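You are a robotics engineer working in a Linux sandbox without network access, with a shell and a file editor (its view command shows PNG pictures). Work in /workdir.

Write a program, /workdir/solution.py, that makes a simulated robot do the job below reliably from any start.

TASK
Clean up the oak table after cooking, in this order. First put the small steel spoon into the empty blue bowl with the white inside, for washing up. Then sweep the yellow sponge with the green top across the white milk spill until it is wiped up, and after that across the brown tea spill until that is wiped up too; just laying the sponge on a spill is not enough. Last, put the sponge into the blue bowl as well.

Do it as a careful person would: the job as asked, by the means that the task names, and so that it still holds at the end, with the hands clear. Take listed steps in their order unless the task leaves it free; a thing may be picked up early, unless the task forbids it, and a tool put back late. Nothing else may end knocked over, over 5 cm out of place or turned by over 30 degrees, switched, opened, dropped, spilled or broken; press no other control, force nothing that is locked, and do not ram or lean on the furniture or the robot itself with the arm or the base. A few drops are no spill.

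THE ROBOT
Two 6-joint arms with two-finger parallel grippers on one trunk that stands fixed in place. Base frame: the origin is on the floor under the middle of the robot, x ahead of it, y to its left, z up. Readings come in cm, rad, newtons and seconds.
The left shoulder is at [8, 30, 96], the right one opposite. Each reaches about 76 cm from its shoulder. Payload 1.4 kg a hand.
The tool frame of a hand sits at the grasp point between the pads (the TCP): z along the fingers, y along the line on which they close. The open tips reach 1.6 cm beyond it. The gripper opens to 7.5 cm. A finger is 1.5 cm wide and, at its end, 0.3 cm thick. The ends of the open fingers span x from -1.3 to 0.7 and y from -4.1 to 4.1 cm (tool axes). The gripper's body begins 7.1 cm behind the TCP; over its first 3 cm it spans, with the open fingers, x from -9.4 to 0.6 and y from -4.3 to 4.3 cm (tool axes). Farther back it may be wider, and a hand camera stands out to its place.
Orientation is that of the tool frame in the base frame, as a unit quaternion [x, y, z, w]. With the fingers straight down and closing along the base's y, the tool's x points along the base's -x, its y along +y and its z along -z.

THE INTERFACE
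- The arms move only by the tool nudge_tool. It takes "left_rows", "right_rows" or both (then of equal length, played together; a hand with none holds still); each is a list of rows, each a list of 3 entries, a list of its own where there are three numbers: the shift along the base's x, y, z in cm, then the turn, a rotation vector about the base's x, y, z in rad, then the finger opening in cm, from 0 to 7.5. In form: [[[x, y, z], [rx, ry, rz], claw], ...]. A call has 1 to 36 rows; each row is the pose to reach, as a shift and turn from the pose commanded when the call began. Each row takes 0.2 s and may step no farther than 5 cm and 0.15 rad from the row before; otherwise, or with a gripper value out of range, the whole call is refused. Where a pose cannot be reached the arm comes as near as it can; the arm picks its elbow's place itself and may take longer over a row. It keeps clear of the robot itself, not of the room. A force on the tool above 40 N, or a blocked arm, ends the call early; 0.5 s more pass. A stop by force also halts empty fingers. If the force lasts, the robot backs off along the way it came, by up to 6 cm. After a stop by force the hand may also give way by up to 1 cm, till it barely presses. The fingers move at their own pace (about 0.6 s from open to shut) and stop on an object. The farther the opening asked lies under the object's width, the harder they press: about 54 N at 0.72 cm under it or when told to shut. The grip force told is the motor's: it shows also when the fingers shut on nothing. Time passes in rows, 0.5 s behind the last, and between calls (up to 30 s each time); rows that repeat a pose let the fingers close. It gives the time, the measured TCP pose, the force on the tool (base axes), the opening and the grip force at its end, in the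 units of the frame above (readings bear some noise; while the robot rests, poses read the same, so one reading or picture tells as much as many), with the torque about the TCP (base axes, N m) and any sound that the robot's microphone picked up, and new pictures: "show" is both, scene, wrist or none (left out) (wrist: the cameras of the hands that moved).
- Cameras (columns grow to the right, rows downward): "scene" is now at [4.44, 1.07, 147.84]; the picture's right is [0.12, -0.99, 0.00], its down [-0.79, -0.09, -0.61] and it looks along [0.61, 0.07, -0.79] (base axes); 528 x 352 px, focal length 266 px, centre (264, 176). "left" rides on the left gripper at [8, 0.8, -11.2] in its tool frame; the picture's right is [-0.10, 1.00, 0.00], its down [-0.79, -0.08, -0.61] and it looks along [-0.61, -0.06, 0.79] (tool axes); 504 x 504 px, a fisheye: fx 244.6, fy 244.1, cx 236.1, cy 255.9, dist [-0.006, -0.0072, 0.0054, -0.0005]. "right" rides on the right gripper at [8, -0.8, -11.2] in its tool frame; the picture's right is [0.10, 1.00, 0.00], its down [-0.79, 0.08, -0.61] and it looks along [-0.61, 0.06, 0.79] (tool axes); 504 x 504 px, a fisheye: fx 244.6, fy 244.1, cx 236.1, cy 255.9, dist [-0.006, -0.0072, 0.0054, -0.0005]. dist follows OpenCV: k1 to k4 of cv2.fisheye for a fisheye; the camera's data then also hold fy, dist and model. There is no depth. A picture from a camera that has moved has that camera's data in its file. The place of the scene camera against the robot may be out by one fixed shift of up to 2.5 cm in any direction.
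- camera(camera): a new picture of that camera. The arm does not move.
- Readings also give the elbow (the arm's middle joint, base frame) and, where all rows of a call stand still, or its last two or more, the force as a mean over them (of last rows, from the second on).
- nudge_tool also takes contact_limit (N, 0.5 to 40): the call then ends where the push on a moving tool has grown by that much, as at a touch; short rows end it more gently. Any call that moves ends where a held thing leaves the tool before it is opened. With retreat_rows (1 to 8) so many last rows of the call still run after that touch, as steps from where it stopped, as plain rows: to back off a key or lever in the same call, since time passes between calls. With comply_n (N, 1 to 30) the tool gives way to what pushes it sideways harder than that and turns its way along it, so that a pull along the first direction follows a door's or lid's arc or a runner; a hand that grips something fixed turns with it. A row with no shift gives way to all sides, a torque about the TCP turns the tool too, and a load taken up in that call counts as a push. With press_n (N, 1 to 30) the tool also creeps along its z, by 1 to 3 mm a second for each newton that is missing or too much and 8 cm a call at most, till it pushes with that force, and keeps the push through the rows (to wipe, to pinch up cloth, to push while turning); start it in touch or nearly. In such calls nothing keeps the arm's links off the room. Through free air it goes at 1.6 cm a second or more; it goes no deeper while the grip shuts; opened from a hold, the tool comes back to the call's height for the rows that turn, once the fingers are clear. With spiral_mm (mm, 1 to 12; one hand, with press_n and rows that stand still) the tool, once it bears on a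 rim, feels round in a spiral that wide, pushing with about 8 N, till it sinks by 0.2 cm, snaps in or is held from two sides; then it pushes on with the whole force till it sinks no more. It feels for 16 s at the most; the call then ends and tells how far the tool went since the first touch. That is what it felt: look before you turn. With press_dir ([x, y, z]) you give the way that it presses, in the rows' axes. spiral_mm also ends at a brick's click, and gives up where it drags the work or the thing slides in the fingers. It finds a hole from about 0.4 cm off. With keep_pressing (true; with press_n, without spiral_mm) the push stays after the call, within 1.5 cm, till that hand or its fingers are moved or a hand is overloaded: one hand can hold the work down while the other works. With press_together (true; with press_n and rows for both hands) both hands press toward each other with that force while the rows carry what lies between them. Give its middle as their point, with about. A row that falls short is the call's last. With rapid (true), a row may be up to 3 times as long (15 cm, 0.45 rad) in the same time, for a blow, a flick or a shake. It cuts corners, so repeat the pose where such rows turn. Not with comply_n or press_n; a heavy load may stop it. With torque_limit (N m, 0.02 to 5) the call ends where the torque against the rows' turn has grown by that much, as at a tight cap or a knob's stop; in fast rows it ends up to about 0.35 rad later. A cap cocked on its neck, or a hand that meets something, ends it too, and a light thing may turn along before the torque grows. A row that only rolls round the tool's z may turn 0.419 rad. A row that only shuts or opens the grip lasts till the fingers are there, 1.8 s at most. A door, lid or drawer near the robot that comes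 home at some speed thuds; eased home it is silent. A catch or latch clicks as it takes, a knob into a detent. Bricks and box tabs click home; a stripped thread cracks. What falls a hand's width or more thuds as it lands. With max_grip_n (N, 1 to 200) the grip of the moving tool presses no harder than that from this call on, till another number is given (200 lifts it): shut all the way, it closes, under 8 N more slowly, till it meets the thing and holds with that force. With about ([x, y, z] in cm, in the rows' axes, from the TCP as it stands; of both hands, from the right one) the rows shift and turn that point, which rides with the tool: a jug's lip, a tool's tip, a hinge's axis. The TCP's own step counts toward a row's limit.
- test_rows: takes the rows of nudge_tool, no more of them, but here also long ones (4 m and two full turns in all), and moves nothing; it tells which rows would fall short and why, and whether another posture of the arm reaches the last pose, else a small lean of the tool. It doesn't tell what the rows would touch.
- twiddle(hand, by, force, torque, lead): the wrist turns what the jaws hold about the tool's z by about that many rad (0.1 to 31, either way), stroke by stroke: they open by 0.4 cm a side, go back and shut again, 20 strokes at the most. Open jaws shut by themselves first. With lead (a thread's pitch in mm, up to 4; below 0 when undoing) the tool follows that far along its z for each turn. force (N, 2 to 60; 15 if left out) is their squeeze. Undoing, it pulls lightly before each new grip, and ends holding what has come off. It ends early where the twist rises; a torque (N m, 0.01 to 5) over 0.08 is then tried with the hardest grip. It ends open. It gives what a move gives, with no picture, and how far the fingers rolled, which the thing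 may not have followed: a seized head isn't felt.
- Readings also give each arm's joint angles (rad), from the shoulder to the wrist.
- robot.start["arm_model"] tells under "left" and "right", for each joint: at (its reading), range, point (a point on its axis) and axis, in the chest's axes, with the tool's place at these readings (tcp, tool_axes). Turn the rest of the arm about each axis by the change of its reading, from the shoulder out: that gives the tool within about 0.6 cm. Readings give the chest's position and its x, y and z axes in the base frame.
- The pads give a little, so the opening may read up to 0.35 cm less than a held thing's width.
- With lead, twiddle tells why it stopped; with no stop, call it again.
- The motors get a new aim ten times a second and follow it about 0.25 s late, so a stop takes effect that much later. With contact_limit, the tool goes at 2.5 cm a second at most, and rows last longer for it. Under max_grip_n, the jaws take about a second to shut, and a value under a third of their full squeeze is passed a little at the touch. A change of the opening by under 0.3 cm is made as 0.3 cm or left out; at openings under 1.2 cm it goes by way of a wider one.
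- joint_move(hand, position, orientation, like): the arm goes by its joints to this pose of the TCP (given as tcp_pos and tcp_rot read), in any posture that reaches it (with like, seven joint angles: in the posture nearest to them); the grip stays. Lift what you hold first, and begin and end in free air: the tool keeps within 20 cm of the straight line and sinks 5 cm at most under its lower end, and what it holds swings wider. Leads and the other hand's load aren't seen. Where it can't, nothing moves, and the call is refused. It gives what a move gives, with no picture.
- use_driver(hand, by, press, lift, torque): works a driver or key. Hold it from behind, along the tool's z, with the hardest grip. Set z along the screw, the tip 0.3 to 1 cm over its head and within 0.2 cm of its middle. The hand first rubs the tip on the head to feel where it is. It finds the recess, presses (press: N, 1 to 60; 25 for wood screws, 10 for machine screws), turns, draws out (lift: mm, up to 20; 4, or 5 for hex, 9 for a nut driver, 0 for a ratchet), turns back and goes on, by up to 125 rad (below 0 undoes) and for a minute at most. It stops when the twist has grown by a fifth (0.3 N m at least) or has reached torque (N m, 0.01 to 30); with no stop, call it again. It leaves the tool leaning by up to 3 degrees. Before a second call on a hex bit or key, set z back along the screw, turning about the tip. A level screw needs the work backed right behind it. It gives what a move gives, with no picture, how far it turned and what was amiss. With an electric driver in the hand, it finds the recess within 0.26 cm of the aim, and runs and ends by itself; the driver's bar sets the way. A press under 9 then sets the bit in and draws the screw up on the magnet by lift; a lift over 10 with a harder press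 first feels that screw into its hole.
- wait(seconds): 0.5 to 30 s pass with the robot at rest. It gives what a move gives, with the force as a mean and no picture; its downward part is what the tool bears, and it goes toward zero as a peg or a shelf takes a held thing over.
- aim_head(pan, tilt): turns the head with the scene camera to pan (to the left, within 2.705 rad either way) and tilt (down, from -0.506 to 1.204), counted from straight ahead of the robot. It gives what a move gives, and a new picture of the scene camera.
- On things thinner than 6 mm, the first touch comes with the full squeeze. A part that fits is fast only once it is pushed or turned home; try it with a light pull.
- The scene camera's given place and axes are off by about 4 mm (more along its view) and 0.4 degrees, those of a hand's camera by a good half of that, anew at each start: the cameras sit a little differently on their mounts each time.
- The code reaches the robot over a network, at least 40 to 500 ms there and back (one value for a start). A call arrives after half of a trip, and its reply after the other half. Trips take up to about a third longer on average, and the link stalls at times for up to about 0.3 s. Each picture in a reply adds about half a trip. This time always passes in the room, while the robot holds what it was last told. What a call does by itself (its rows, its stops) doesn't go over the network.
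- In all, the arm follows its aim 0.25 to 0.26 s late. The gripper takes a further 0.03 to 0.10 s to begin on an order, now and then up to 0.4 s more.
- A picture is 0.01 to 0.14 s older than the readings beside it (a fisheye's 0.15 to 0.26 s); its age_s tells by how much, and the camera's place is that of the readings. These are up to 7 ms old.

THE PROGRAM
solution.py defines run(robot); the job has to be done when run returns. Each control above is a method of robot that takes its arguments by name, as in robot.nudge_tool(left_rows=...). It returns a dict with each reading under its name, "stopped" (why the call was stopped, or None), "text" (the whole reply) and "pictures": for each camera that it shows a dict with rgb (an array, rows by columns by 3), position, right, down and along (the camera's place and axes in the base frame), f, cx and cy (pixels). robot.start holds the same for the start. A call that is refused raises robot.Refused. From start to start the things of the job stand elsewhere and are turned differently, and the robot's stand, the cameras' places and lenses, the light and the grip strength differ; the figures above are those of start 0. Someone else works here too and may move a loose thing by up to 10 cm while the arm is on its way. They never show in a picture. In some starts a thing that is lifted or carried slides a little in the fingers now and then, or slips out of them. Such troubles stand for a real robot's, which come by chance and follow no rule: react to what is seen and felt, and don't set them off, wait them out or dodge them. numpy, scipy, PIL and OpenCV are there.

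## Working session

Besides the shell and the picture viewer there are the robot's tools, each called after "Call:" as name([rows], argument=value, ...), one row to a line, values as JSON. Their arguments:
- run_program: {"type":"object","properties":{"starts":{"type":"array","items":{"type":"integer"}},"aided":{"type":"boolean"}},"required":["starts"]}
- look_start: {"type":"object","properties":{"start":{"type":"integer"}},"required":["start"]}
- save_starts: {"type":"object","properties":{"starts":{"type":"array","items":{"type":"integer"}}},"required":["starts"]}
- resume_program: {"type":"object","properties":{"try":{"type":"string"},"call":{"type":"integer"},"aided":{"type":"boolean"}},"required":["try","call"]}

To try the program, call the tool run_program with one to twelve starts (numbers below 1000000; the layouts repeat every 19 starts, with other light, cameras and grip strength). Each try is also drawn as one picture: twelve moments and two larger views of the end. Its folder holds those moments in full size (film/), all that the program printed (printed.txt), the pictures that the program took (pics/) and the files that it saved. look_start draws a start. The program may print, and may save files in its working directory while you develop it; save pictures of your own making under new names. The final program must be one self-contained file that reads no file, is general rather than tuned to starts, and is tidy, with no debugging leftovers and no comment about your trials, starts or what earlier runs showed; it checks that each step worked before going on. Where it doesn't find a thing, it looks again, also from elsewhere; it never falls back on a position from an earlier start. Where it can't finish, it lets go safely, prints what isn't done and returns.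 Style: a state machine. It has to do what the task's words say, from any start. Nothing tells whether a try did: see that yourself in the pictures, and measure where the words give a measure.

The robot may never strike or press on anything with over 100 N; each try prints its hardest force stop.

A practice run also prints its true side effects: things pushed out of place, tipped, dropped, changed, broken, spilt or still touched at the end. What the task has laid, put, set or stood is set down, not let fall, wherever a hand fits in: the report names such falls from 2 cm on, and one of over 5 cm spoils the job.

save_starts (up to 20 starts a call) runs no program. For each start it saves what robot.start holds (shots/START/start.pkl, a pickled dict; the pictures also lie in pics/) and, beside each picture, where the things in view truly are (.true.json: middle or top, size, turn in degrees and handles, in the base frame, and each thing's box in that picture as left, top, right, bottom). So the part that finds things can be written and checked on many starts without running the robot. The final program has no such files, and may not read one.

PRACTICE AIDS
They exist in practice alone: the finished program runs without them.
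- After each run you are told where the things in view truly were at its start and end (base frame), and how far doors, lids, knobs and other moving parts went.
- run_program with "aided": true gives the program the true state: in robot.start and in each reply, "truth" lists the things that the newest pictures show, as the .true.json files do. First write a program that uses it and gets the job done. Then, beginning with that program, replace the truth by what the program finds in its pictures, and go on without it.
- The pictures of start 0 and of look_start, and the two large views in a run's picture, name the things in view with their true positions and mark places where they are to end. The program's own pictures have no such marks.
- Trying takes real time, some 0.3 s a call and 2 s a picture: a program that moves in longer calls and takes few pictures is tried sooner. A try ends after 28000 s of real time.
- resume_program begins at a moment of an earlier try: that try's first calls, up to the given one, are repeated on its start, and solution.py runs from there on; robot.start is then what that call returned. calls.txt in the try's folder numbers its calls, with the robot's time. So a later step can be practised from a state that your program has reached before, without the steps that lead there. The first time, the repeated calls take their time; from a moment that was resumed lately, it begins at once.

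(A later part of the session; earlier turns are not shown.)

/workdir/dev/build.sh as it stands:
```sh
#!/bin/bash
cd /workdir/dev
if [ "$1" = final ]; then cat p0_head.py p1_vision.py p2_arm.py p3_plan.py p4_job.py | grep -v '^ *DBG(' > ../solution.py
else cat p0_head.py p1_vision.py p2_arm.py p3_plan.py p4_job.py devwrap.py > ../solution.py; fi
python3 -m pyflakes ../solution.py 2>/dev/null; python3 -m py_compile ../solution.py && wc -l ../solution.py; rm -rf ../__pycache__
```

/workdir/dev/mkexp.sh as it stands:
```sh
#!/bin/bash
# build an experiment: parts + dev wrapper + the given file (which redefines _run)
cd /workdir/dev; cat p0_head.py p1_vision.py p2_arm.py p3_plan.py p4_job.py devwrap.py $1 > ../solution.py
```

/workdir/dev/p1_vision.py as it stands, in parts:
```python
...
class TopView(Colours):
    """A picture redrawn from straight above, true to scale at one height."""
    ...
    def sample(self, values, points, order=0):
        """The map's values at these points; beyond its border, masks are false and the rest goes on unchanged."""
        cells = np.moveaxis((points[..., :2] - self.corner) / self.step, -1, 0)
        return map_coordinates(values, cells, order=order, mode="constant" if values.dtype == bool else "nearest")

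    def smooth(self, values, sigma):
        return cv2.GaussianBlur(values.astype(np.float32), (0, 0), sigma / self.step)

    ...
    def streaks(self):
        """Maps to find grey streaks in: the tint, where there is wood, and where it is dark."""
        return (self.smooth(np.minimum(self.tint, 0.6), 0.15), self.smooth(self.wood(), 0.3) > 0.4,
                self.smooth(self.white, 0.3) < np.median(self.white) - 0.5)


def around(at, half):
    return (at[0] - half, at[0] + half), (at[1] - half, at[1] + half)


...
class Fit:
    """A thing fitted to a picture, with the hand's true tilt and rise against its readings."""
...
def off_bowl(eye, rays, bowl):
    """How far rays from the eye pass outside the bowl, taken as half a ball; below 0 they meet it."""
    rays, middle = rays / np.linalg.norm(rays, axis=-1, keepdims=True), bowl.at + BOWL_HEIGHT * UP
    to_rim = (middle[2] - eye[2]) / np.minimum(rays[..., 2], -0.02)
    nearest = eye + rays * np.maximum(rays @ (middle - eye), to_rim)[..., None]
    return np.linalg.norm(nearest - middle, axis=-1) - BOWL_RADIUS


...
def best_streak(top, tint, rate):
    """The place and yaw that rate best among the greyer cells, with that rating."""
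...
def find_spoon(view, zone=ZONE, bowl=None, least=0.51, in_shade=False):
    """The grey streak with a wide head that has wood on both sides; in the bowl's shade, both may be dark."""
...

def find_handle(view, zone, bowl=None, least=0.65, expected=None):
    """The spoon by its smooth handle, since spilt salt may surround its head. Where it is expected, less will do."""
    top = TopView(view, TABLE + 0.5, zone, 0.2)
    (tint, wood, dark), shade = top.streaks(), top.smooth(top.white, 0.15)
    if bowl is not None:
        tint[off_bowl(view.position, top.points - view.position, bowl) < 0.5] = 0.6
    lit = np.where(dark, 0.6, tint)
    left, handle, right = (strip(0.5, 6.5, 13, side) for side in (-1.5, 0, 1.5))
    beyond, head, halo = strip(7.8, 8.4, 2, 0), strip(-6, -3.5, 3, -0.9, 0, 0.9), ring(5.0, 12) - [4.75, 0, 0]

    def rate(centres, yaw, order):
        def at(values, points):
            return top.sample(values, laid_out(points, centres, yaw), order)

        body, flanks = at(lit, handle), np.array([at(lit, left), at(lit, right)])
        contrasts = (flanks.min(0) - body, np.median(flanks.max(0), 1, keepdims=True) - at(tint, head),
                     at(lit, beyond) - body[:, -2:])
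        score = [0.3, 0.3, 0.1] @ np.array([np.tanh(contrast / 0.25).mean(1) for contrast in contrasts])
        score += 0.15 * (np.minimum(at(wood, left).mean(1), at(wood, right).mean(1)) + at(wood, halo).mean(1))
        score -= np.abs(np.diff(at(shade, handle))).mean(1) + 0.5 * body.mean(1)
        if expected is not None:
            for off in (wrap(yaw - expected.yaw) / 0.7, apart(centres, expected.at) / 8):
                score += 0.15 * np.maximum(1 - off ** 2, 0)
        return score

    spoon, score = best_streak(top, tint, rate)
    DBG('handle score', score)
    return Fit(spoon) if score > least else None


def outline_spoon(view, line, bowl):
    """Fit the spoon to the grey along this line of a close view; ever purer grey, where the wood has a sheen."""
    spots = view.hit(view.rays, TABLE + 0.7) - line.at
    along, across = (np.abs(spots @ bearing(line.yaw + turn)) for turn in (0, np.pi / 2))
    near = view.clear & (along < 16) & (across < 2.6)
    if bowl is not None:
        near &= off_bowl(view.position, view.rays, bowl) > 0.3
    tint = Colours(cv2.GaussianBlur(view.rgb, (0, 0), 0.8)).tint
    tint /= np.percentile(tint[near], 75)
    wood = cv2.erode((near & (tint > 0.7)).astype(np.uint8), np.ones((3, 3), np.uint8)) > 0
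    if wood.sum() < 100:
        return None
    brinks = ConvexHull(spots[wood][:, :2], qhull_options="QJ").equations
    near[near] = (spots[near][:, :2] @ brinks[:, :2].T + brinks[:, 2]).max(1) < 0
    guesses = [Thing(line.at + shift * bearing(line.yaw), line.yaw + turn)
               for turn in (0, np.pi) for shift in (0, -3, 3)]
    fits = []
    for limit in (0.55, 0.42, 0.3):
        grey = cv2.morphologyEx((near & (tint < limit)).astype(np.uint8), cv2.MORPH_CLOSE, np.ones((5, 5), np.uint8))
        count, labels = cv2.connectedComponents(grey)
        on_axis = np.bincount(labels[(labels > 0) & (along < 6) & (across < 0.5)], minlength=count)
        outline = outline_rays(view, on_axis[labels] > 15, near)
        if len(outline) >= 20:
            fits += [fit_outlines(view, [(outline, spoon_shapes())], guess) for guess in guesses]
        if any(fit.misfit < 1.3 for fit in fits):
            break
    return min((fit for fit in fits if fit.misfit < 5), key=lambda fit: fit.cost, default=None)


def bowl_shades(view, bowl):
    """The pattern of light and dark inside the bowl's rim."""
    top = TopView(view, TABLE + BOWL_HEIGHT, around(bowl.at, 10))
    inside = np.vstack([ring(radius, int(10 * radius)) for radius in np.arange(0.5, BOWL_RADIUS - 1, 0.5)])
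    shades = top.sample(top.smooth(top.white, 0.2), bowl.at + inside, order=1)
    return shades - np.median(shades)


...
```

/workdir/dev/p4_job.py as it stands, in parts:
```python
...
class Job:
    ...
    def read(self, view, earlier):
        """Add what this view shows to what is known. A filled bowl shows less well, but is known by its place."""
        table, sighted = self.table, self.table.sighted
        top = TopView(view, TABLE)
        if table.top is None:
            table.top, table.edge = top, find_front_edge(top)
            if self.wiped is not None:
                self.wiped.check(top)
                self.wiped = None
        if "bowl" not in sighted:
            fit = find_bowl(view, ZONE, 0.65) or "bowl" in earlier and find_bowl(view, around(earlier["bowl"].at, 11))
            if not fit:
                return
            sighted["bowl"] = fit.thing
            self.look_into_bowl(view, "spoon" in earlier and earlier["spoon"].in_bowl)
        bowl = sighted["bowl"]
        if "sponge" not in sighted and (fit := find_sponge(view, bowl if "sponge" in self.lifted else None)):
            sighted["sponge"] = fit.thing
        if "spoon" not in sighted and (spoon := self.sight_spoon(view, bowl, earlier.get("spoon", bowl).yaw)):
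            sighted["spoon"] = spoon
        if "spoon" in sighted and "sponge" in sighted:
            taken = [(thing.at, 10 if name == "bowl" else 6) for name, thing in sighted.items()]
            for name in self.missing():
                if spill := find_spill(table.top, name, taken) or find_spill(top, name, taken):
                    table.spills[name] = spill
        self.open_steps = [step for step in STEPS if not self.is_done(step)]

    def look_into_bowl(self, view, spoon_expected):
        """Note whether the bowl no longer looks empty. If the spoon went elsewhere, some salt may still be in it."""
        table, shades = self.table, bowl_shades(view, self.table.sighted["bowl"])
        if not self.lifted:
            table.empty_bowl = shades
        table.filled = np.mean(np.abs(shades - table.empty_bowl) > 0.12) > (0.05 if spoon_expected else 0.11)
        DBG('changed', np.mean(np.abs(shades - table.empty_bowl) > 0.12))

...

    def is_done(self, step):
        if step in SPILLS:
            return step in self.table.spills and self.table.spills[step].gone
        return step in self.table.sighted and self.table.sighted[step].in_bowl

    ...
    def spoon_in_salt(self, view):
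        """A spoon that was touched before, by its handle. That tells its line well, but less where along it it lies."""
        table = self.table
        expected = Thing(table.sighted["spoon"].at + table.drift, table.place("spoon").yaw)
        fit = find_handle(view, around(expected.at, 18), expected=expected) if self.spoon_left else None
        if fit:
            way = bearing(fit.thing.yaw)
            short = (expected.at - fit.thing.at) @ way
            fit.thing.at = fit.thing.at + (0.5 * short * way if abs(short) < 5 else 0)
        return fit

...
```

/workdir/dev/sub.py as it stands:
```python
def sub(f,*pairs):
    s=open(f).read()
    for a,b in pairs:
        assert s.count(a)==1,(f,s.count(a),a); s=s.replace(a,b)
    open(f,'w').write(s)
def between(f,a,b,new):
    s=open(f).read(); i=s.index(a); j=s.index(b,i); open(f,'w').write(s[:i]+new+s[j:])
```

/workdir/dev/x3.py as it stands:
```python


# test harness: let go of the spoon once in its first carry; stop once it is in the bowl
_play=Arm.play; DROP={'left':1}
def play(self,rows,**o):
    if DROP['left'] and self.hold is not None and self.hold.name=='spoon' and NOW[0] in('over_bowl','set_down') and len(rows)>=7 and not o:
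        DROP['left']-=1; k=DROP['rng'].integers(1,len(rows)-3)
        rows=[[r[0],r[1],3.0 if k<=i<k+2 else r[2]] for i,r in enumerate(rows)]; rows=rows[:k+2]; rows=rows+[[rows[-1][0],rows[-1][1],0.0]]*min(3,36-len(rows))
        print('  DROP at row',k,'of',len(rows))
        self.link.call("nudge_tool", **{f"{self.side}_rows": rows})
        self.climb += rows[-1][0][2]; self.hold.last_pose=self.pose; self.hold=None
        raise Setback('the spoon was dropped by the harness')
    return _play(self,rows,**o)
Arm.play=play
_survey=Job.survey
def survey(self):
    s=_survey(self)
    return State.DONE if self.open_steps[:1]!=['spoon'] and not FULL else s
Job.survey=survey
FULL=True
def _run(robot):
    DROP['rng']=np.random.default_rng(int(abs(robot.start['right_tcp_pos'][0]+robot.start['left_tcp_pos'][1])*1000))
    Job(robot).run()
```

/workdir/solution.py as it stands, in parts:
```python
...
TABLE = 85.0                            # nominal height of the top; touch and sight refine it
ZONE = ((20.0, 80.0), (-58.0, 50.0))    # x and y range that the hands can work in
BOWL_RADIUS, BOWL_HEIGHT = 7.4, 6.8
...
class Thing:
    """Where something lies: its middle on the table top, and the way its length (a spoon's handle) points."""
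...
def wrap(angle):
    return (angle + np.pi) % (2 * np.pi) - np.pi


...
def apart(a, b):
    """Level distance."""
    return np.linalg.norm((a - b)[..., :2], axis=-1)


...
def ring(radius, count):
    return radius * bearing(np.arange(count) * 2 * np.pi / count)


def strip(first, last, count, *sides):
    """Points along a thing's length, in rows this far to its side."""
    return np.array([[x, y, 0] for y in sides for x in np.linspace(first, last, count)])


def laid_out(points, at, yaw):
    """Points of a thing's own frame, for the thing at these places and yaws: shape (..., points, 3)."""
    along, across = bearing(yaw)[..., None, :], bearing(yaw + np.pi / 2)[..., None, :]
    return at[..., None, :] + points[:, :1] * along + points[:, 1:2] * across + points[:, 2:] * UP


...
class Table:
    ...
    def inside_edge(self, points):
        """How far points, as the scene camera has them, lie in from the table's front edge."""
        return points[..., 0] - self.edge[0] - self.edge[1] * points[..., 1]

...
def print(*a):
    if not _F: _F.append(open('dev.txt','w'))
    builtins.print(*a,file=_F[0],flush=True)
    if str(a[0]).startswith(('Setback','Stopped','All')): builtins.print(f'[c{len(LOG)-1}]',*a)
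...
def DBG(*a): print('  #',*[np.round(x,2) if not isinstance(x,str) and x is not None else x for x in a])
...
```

```bash
cd /workdir/dev; export OMP_NUM_THREADS=1; python3 - <<'E'
exec(open('sub.py').read())
between('p1_vision.py','def find_handle(','def outline_spoon(','''def find_handle(view, zone, inside_edge, bowl=None, expected=None):
    """The spoon by its smooth handle, since grainy salt may surround it. Where it is expected, less will do."""
    top = TopView(view, TABLE + 0.5, zone, 0.2)
    tint, wood, dark = top.streaks()
    if bowl is not None:
        tint[off_bowl(view.position, top.points - view.position, bowl) < 0.5] = 0.6
    lit, shade = np.where(dark, 0.6, tint), top.smooth(top.white, 0.15)
    no_steel = np.clip(6 * top.smooth(np.abs(top.white - top.smooth(top.white, 0.35)), 0.3), lit, 0.6)
    left, handle, right = (strip(0.5, 6.5, 13, side) for side in (-1.5, 0, 1.5))
    end, beyond, face = strip(6, 6.5, 2, 0), strip(7.8, 8.4, 2, 0), strip(1.5, 6.3, 17, -0.2, 0.2)
    head, halo = strip(-6, -3.5, 3, -0.9, 0, 0.9), ring(5.0, 12) - [4.75, 0, 0]

    def rate(centres, yaw, order):
        def at(values, points):
            return top.sample(values, laid_out(points, centres, yaw), order)

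        contrasts = (np.minimum(at(no_steel, left), at(no_steel, right)) - at(lit, handle),
                     at(tint, beyond) - at(tint, end), 0.55 - at(tint, head))
        grain = np.abs(np.diff(at(top.white, face).reshape(len(centres), 2, -1)))
        score = [0.36, 0.25, 0.11] @ np.array([np.tanh(contrast / 0.25).mean(1) for contrast in contrasts])
        score += 0.2 * np.minimum(at(wood, left).mean(1), at(wood, right).mean(1)) + 0.12 * at(wood, halo).mean(1)
        score += 0.23 * at(shade, head).std(1) - 0.43 * np.tanh(grain / 0.09).mean((1, 2))
        if expected is not None:
            for off in (wrap(yaw - expected.yaw) / 0.7, apart(centres, expected.at) / 8):
                score += 0.15 * np.maximum(1 - off ** 2, 0)
        return score + np.clip(inside_edge(centres) + 1, -1, 0)

    spoon, score = best_streak(top, tint, rate)
    DBG('handle score', score)
    return Fit(spoon) if score > (0.75 if expected is None else 0.8) else None


''')
between('p4_job.py','    def look_into_bowl(self','    def is_done(self','''    def look_into_bowl(self, view, spoon):
        """Note whether the bowl holds more than some salt, and so whether a spoon that was put in is still there."""
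        table, bowl = self.table, self.table.sighted["bowl"]
        shades = bowl_shades(view, bowl)
        if not self.lifted:
            table.empty_bowl = shades
        change = np.mean(np.abs(shades - table.empty_bowl) > 0.12)
        DBG('changed', change)
        table.filled = change > 0.1
        if spoon is not None and spoon.in_bowl and change > 0.07:
            table.sighted["spoon"] = replace(spoon, at=bowl.at)

    def sight_spoon(self, view, bowl):
        """The spoon on the table; once it was touched, near where the hand left it, or else in the filled bowl."""
        table, left = self.table, self.spoon_left
        if left is None:
            fit = find_spoon(view, ZONE, bowl, 0.63)
            if fit is None or apart(fit.thing.at, bowl.at) < BOWL_RADIUS + 6:
                fit = find_spoon(view, around(bowl.at, 22), bowl, 0.6, in_shade=True) or fit
            return fit and fit.thing
        fit = find_handle(view, around(left.at, 24), table.inside_edge, bowl)
        if fit is None and table.filled:
            return Thing(bowl.at, left.yaw, in_bowl=True)
        fit = fit or find_handle(view, around(left.at, 20), table.inside_edge, bowl, expected=left)
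        fit = fit or find_spoon(view, around(left.at, 14), bowl, 0.42, in_shade=True)
        return fit.thing if fit and table.inside_edge(fit.thing.at) > -1 else None

''')
sub('p4_job.py',('self.look_into_bowl(view, "spoon" in earlier and earlier["spoon"].in_bowl)','self.look_into_bowl(view, earlier.get("spoon"))'),
('self.sight_spoon(view, bowl, earlier.get("spoon", bowl).yaw)','self.sight_spoon(view, bowl)'),
('''        fit = find_handle(view, around(expected.at, 18), expected=expected) if self.spoon_left else None
''','''        fit = self.spoon_left and find_handle(view, around(expected.at, 18), table.inside_edge, expected=expected)
'''))
E
./mkexp.sh x3.py; python3 -m py_compile ../solution.py; awk 'length>120' p[0-4]*.py | grep -v DBG
```

```text
(no output)
```

```bash
cd /workdir/dev; sed -i 's/^FULL=True/FULL=False/' x3.py; ./mkexp.sh x3.py; python3 -m py_compile ../solution.py; rm -rf ../__pycache__
```

```text
(no output)
```

Call:
run_program(starts=[251,249,223,252,253,254,256,257,258,259,260,261], aided=true)

```text
start 251: the program ran to its end; ended at 155 s after 68 calls; force stops 0; side effects: sponge was laid on the spill, not wiped over it; picture: runs/059_start251/film.png
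truly, at the start (base frame, cm): steel spice spoon middle [38.1, -3.8, 85.6], turned -100.0 degrees; cereal bowl middle [51.9, -22.2, 88.4], turned -80.0 degrees; sponge middle [43.1, 15.6, 86.6]; salt cup middle [65.6, 45.2, 86.8], turned -90.0 degrees; red chilli powder cup middle [69.0, 38.3, 86.8], turned -90.0 degrees; round steel masala box middle [71.1, 44.3, 86.7], turned -90.0 degrees; turmeric cup middle [69.8, 51.1, 86.8], turned -90.0 degrees; coriander powder cup middle [75.7, 39.6, 86.8], turned -90.0 degrees; wooden tikki presser middle [68.0, -43.5, 90.8], turned -90.0 degrees; dry mango powder cup middle [75.6, 47.0, 86.8], turned -90.0 degrees; long dried red chilli middle [73.9, -21.5, 85.5], turned -90.0 degrees
truly, at the end (base frame, cm): steel spice spoon middle [54.8, -21.8, 89.4], turned 10.0 degrees; cereal bowl middle [51.9, -22.2, 88.4], turned -80.0 degrees; sponge middle [43.1, 15.6, 86.6]; salt cup middle [65.6, 45.2, 86.8], turned -90.0 degrees; wooden tikki presser middle [68.0, -43.5, 90.8], turned -90.0 degrees
[c17] Setback: the spoon was dropped by the harness.
[c68] All is done.

start 249: the program ran to its end; ended at 156 s after 82 calls; force stops 0; side effects: sponge was laid on the spill, not wiped over it; picture: runs/059_start249/film.png
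truly, at the start (base frame, cm): steel spice spoon middle [42.7, -1.5, 85.6], turned -88.0 degrees; cereal bowl middle [54.5, -30.2, 88.4], turned 159.0 degrees; sponge middle [44.7, 24.4, 86.6]; wooden tikki presser middle [73.0, -43.5, 90.8], turned -90.0 degrees; long dried red chilli middle [78.9, -21.5, 85.5], turned -90.0 degrees; salt cup middle [70.6, 45.2, 86.8], turned -90.0 degrees; red chilli powder cup middle [74.0, 38.3, 86.8], turned -90.0 degrees
truly, at the end (base frame, cm): steel spice spoon middle [51.5, -30.0, 89.6], turned -176.0 degrees; cereal bowl middle [54.5, -30.2, 88.4], turned 159.0 degrees; sponge middle [44.7, 24.4, 86.6]
[c18] Setback: the spoon was dropped by the harness.
[c82] All is done.

start 223: the program ran to its end; ended at 254 s after 114 calls; force stops 0; side effects: sponge was laid on the spill, not wiped over it; picture: runs/059_start223/film.png
truly, at the start (base frame, cm): steel spice spoon middle [38.2, -5.5, 85.6], turned -146.0 degrees; cereal bowl middle [51.7, -32.5, 88.4], turned 101.0 degrees; sponge middle [39.6, 17.0, 86.6]; salt cup middle [60.6, 40.2, 86.8], turned -90.0 degrees; red chilli powder cup middle [64.0, 33.3, 86.8], turned -90.0 degrees; round steel masala box middle [66.1, 39.3, 86.7], turned -90.0 degrees; turmeric cup middle [64.8, 46.1, 86.8], turned -90.0 degrees; coriander powder cup middle [70.7, 34.6, 86.8], turned -90.0 degrees; dry mango powder cup middle [70.6, 42.0, 86.8], turned -90.0 degrees; wooden tikki presser middle [63.0, -48.5, 90.8], turned -90.0 degrees; long dried red chilli middle [68.9, -26.5, 85.5], turned -90.0 degrees; hob's higher key middle [75.0, 57.5, 90.8], slid to -0.0 (shut 0.0, open 0.2)
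truly, at the end (base frame, cm): steel spice spoon middle [48.7, -32.4, 89.4], turned 178.0 degrees; cereal bowl middle [51.7, -32.5, 88.4], turned 101.0 degrees; sponge middle [39.6, 17.0, 86.6]; salt cup middle [60.6, 40.2, 86.8], turned -90.0 degrees; wooden tikki presser middle [63.0, -48.5, 90.8], turned -90.0 degrees; turmeric cup middle [64.8, 46.1, 86.8], turned -90.0 degrees; red chilli powder cup middle [64.0, 33.3, 86.8], turned -90.0 degrees; round steel masala box middle [66.1, 39.3, 86.7], turned -90.0 degrees
truly, parts that move: hob's higher key slides from 0 (shut) to 2 (open) mm: -0 at the start, -0 to -0 on the way, -0 at the end
[c18] Setback: the spoon was dropped by the harness.
[c26] Setback: the right hand does not see the spoon.
[c83] Setback: the spoon has moved.
[c114] All is done.

start 252: the program ran to its end; ended at 99 s after 50 calls; force stops 0; side effects: sponge was laid on the spill, not wiped over it; picture: runs/059_start252/film.png
truly, at the start (base frame, cm): steel spice spoon middle [44.3, -17.2, 85.6], turned 145.0 degrees; cereal bowl middle [58.0, -35.8, 88.4], turned -55.0 degrees; sponge middle [40.1, 5.9, 86.6]; salt cup middle [65.6, 35.2, 86.8], turned -90.0 degrees; red chilli powder cup middle [69.0, 28.3, 86.8], turned -90.0 degrees; round steel masala box middle [71.1, 34.3, 86.7], turned -90.0 degrees; turmeric cup middle [69.8, 41.1, 86.8], turned -90.0 degrees; long dried red chilli middle [73.9, -31.5, 85.5], turned -90.0 degrees; coriander powder cup middle [75.7, 29.6, 86.8], turned -90.0 degrees; dry mango powder cup middle [75.6, 37.0, 86.8], turned -90.0 degrees; wooden tikki presser middle [68.0, -53.5, 90.8], turned -90.0 degrees
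truly, at the end (base frame, cm): steel spice spoon middle [55.2, -35.8, 89.6], turned 173.0 degrees; cereal bowl middle [58.0, -35.8, 88.4], turned -55.0 degrees; sponge middle [40.1, 5.9, 86.6]; salt cup middle [65.6, 35.2, 86.8], turned -90.0 degrees; wooden tikki presser middle [68.0, -53.5, 90.8], turned -90.0 degrees
[c18] Setback: the spoon was dropped by the harness.
[c50] All is done.

start 253: the program ran to its end; ended at 105 s after 54 calls; force stops 0; side effects: sponge was laid on the spill, not wiped over it; picture: runs/059_start253/film.png
truly, at the start (base frame, cm): steel spice spoon middle [39.1, -7.1, 85.6], turned -85.0 degrees; cereal bowl middle [55.9, -34.7, 88.4], turned -158.0 degrees; sponge middle [50.7, 5.2, 86.6]; salt cup middle [70.6, 40.2, 86.8], turned -90.0 degrees; red chilli powder cup middle [74.0, 33.3, 86.8], turned -90.0 degrees; round steel masala box middle [76.1, 39.3, 86.7], turned -90.0 degrees; wooden tikki presser middle [73.0, -48.5, 90.8], turned -90.0 degrees; turmeric cup middle [74.8, 46.1, 86.8], turned -90.0 degrees; long dried red chilli middle [78.9, -26.5, 85.5], turned -90.0 degrees; coriander powder cup middle [80.7, 34.6, 86.8], turned -90.0 degrees; dry mango powder cup middle [80.6, 42.0, 86.8], turned -90.0 degrees
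truly, at the end (base frame, cm): steel spice spoon middle [53.0, -34.3, 89.6], turned 168.0 degrees; cereal bowl middle [55.9, -34.7, 88.4], turned -158.0 degrees; sponge middle [50.7, 5.2, 86.6]
[c22] Setback: the spoon was dropped by the harness.
[c54] All is done.

start 254: the program ran to its end; ended at 149 s after 62 calls; force stops 0; side effects: sponge was laid on the spill, not wiped over it; picture: runs/059_start254/film.png
truly, at the start (base frame, cm): steel spice spoon middle [33.6, -15.2, 85.6], turned -82.0 degrees; cereal bowl middle [49.5, -13.8, 88.4], turned 71.0 degrees; sponge middle [40.4, 10.6, 86.6]; red chilli powder cup middle [64.0, 38.3, 86.8], turned -90.0 degrees; salt cup middle [60.6, 45.2, 86.8], turned -90.0 degrees; wooden tikki presser middle [63.0, -43.5, 90.8], turned -90.0 degrees; long dried red chilli middle [68.9, -21.5, 85.5], turned -90.0 degrees; round steel masala box middle [66.1, 44.3, 86.7], turned -90.0 degrees; coriander powder cup middle [70.7, 39.6, 86.8], turned -90.0 degrees; turmeric cup middle [64.8, 51.1, 86.8], turned -90.0 degrees; dry mango powder cup middle [70.6, 47.0, 86.8], turned -90.0 degrees; curled dried red chilli middle [79.3, -21.4, 85.7], turned -90.0 degrees; round wooden board middle [68.0, -61.0, 86.0], turned -70.0 degrees; boiled round knobbed arbi middle [77.5, 9.2, 88.4]; leaf-shaped steel bowl middle [78.0, 9.8, 87.6], turned -90.0 degrees; boiled oval cream arbi middle [80.3, 13.4, 87.1]
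truly, at the end (base frame, cm): steel spice spoon middle [46.9, -15.0, 89.6], turned -160.0 degrees; cereal bowl middle [49.5, -13.8, 88.4], turned 71.0 degrees; sponge middle [40.4, 10.6, 86.6]; salt cup middle [60.6, 45.2, 86.8], turned -90.0 degrees; wooden tikki presser middle [63.0, -43.5, 90.8], turned -90.0 degrees; red chilli powder cup middle [64.0, 38.3, 86.8], turned -90.0 degrees; turmeric cup middle [64.8, 51.1, 86.8], turned -90.0 degrees; round steel masala box middle [66.1, 44.3, 86.7], turned -90.0 degrees
[c16] Setback: the spoon was dropped by the harness.
[c30] Setback: the right hand missed the spoon.
[c62] All is done.

start 256: the program ran to its end; ended at 103 s after 47 calls; force stops 0; side effects: sponge was laid on the spill, not wiped over it; picture: runs/059_start256/film.png
truly, at the start (base frame, cm): steel spice spoon middle [34.1, -3.1, 85.6], turned -117.0 degrees; cereal bowl middle [52.0, -23.8, 88.4], turned 175.0 degrees; sponge middle [31.8, 11.8, 86.6]; red chilli powder cup middle [64.0, 38.3, 86.8], turned -90.0 degrees; salt cup middle [60.6, 45.2, 86.8], turned -90.0 degrees; round steel masala box middle [66.1, 44.3, 86.7], turned -90.0 degrees; coriander powder cup middle [70.7, 39.6, 86.8], turned -90.0 degrees; turmeric cup middle [64.8, 51.1, 86.8], turned -90.0 degrees; wooden tikki presser middle [63.0, -43.5, 90.8], turned -90.0 degrees; dry mango powder cup middle [70.6, 47.0, 86.8], turned -90.0 degrees; long dried red chilli middle [68.9, -21.5, 85.5], turned -90.0 degrees; boiled plump grey arbi middle [74.7, 8.4, 86.7]; boiled round knobbed arbi middle [77.5, 9.2, 88.4]; leaf-shaped steel bowl middle [78.0, 9.8, 87.6], turned -90.0 degrees; boiled oval cream arbi middle [80.3, 13.4,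 87.1]; boiled long tapered arbi middle [79.6, 11.0, 86.5]
truly, at the end (base frame, cm): steel spice spoon middle [48.8, -24.7, 89.7], turned -167.0 degrees; cereal bowl middle [52.0, -23.8, 88.4], turned 175.0 degrees; sponge middle [31.8, 11.8, 86.6]; salt cup middle [60.6, 45.2, 86.8], turned -90.0 degrees; wooden tikki presser middle [63.0, -43.5, 90.8], turned -90.0 degrees; red chilli powder cup middle [64.0, 38.3, 86.8], turned -90.0 degrees; turmeric cup middle [64.8, 51.1, 86.8], turned -90.0 degrees; round steel masala box middle [66.1, 44.3, 86.7], turned -90.0 degrees
[c18] Setback: the spoon was dropped by the harness.
[c47] All is done.

start 257: the program ran to its end; ended at 90 s after 45 calls; force stops 0; side effects: sponge was laid on the spill, not wiped over it; picture: runs/059_start257/film.png
truly, at the start (base frame, cm): steel spice spoon middle [34.8, -5.5, 85.6], turned 153.0 degrees; cereal bowl middle [47.7, -29.1, 88.4], turned -7.0 degrees; sponge middle [37.8, 17.4, 86.6]; red chilli powder cup middle [64.0, 38.3, 86.8], turned -90.0 degrees; salt cup middle [60.6, 45.2, 86.8], turned -90.0 degrees; round steel masala box middle [66.1, 44.3, 86.7], turned -90.0 degrees; coriander powder cup middle [70.7, 39.6, 86.8], turned -90.0 degrees; turmeric cup middle [64.8, 51.1, 86.8], turned -90.0 degrees; wooden tikki presser middle [63.0, -43.5, 90.8], turned -90.0 degrees; dry mango powder cup middle [70.6, 47.0, 86.8], turned -90.0 degrees; long dried red chilli middle [68.9, -21.5, 85.5], turned -90.0 degrees; boiled round knobbed arbi middle [77.5, 9.2, 88.4]; leaf-shaped steel bowl middle [78.0, 9.8, 87.6], turned -90.0 degrees; boiled oval cream arbi middle [80.3, 13.4, 87.1]; boiled long tapered arbi middle [79.6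, 11.0, 86.5]
truly, at the end (base frame, cm): steel spice spoon middle [44.7, -29.3, 89.6], turned -177.0 degrees; cereal bowl middle [47.7, -29.1, 88.4], turned -7.0 degrees; sponge middle [37.8, 17.4, 86.6]; salt cup middle [60.6, 45.2, 86.8], turned -90.0 degrees; wooden tikki presser middle [63.0, -43.5, 90.8], turned -90.0 degrees; red chilli powder cup middle [64.0, 38.3, 86.8], turned -90.0 degrees; turmeric cup middle [64.8, 51.1, 86.8], turned -90.0 degrees; round steel masala box middle [66.1, 44.3, 86.7], turned -90.0 degrees
[c17] Setback: the spoon was dropped by the harness.
[c45] All is done.

start 258: the program ran to its end; ended at 95 s after 48 calls; force stops 0; side effects: sponge was laid on the spill, not wiped over it; picture: runs/059_start258/film.png
truly, at the start (base frame, cm): steel spice spoon middle [42.1, 4.5, 85.5], turned 180.0 degrees; cereal bowl middle [51.4, -23.5, 88.4], turned -18.0 degrees; sponge middle [51.4, 16.9, 86.6]; red chilli powder cup middle [74.0, 48.3, 86.8], turned -90.0 degrees; salt cup middle [70.6, 55.2, 86.8], turned -90.0 degrees; wooden tikki presser middle [73.0, -33.5, 90.8], turned -90.0 degrees; round steel masala box middle [76.1, 54.3, 86.7], turned -90.0 degrees
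truly, at the end (base frame, cm): steel spice spoon middle [48.4, -24.0, 89.6], turned -169.0 degrees; cereal bowl middle [51.4, -23.5, 88.4], turned -18.0 degrees; sponge middle [51.4, 16.9, 86.6]
[c20] Setback: the spoon was dropped by the harness.
[c48] All is done.

start 259: the program ran to its end; ended at 96 s after 44 calls; force stops 0; side effects: sponge was laid on the spill, not wiped over it; picture: runs/059_start259/film.png
truly, at the start (base frame, cm): steel spice spoon middle [40.0, -13.1, 85.6], turned 153.0 degrees; cereal bowl middle [48.2, -33.6, 88.4], turned -63.0 degrees; sponge middle [39.6, 3.4, 86.6]; salt cup middle [60.6, 35.2, 86.8], turned -90.0 degrees; red chilli powder cup middle [64.0, 28.3, 86.8], turned -90.0 degrees; round steel masala box middle [66.1, 34.3, 86.7], turned -90.0 degrees; turmeric cup middle [64.8, 41.1, 86.8], turned -90.0 degrees; coriander powder cup middle [70.7, 29.6, 86.8], turned -90.0 degrees; dry mango powder cup middle [70.6, 37.0, 86.8], turned -90.0 degrees; long dried red chilli middle [68.9, -31.5, 85.5], turned -90.0 degrees; wooden tikki presser middle [63.0, -53.5, 90.8], turned -90.0 degrees; hob's higher key middle [75.0, 52.5, 90.8], slid to -0.0 (shut 0.0, open 0.2)
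truly, at the end (base frame, cm): steel spice spoon middle [44.9, -33.9, 89.7], turned -179.0 degrees; cereal bowl middle [48.2, -33.6, 88.4], turned -63.0 degrees; sponge middle [39.6, 3.4, 86.6]; salt cup middle [60.6, 35.2, 86.8], turned -90.0 degrees; wooden tikki presser middle [63.0, -53.5, 90.8], turned -90.0 degrees; turmeric cup middle [64.8, 41.1, 86.8], turned -90.0 degrees; red chilli powder cup middle [64.0, 28.3, 86.8], turned -90.0 degrees; round steel masala box middle [66.1, 34.3, 86.7], turned -90.0 degrees
truly, parts that move: hob's higher key slides from 0 (shut) to 2 (open) mm: -0 at the start, -0 to -0 on the way, -0 at the end
[c15] Setback: the spoon was dropped by the harness.
[c44] All is done.

start 260: the program ran to its end; ended at 78 s after 31 calls; force stops 0; side effects: sponge was laid on the spill, not wiped over it; picture: runs/059_start260/film.png
truly, at the start (base frame, cm): steel spice spoon middle [34.5, -15.1, 85.6], turned -100.0 degrees; cereal bowl middle [52.2, -23.3, 88.4], turned 54.0 degrees; sponge middle [41.6, 13.4, 86.6]; salt cup middle [65.6, 45.2, 86.8], turned -90.0 degrees; red chilli powder cup middle [69.0, 38.3, 86.8], turned -90.0 degrees; round steel masala box middle [71.1, 44.3, 86.7], turned -90.0 degrees; turmeric cup middle [69.8, 51.1, 86.8], turned -90.0 degrees; coriander powder cup middle [75.7, 39.6, 86.8], turned -90.0 degrees; wooden tikki presser middle [68.0, -43.5, 90.8], turned -90.0 degrees; dry mango powder cup middle [75.6, 47.0, 86.8], turned -90.0 degrees; long dried red chilli middle [73.9, -21.5, 85.5], turned -90.0 degrees
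truly, at the end (base frame, cm): steel spice spoon middle [49.5, -24.1, 89.3], turned -166.0 degrees; cereal bowl middle [52.2, -23.3, 88.4], turned 53.0 degrees; sponge middle [41.6, 13.4, 86.6]; salt cup middle [65.6, 45.2, 86.8], turned -90.0 degrees; wooden tikki presser middle [68.0, -43.5, 90.8], turned -90.0 degrees; red chilli powder cup middle [69.0, 38.3, 86.8], turned -90.0 degrees
[c9] Setback: the spoon has moved.
[c29] Setback: the spoon was dropped by the harness.
[c31] All is done.

start 261: the program ran to its end; ended at 135 s after 64 calls; force stops 0; side effects: sponge was laid on the spill, not wiped over it; picture: runs/059_start261/film.png
truly, at the start (base frame, cm): steel spice spoon middle [38.2, -5.5, 85.6], turned -146.0 degrees; cereal bowl middle [51.7, -32.5, 88.4], turned 101.0 degrees; sponge middle [39.6, 17.0, 86.6]; salt cup middle [60.6, 40.2, 86.8], turned -90.0 degrees; red chilli powder cup middle [64.0, 33.3, 86.8], turned -90.0 degrees; round steel masala box middle [66.1, 39.3, 86.7], turned -90.0 degrees; turmeric cup middle [64.8, 46.1, 86.8], turned -90.0 degrees; coriander powder cup middle [70.7, 34.6, 86.8], turned -90.0 degrees; dry mango powder cup middle [70.6, 42.0, 86.8], turned -90.0 degrees; wooden tikki presser middle [63.0, -48.5, 90.8], turned -90.0 degrees; long dried red chilli middle [68.9, -26.5, 85.5], turned -90.0 degrees; boiled plump grey arbi middle [74.7, 3.4, 86.7]; hob's higher key middle [75.0, 57.5, 90.8], slid to -0.0 (shut 0.0, open 0.2)
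truly, at the end (base frame, cm): steel spice spoon middle [48.7, -32.1, 89.6], turned 177.0 degrees; cereal bowl middle [51.7, -32.5, 88.4], turned 101.0 degrees; sponge middle [39.6, 17.0, 86.6]; salt cup middle [60.6, 40.2, 86.8], turned -90.0 degrees; wooden tikki presser middle [63.0, -48.5, 90.8], turned -90.0 degrees; turmeric cup middle [64.8, 46.1, 86.8], turned -90.0 degrees; red chilli powder cup middle [64.0, 33.3, 86.8], turned -90.0 degrees; round steel masala box middle [66.1, 39.3, 86.7], turned -90.0 degrees
truly, parts that move: hob's higher key slides from 0 (shut) to 2 (open) mm: -0 at the start, -0 to -0 on the way, -0 at the end
[c17] Setback: the spoon was dropped by the harness.
[c64] All is done.
```

```bash
cd /workdir/dev; ./build.sh final; awk 'length>120' ../solution.py; grep -n "DBG\|truth\|open(" ../solution.py; python3 - <<'E'
import ast,re,collections
src=open('/workdir/solution.py').read(); t=ast.parse(src)
words=collections.Counter(re.findall(r'[A-Za-z_][A-Za-z_0-9]*',src))
defs=set()
for n in ast.walk(t):
    if isinstance(n,(ast.FunctionDef,ast.ClassDef)): defs.add(n.name)
    if isinstance(n,ast.Name) and isinstance(n.ctx,ast.Store): defs.add(n.id)
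    if isinstance(n,ast.Attribute) and isinstance(n.ctx,ast.Store): defs.add(n.attr)
    if isinstance(n,ast.alias): defs.add((n.asname or n.name).split('.')[0])
print('once only:',[d for d in defs if words[d]<2])
for f in ast.walk(t):
    if isinstance(f,ast.FunctionDef):
        st={n.id for n in ast.walk(f) if isinstance(n,ast.Name) and isinstance(n.ctx,ast.Store)}|{a.arg for a in f.args.args}
        ld={n.id for n in ast.walk(f) if isinstance(n,ast.Name) and isinstance(n.ctx,ast.Load)}
        u=st-ld-{'_','self'}
        if u: print(f.name,u)
E
cp ../solution.py final_v4.txt
```

```text
1565 ../solution.py
once only: []
```

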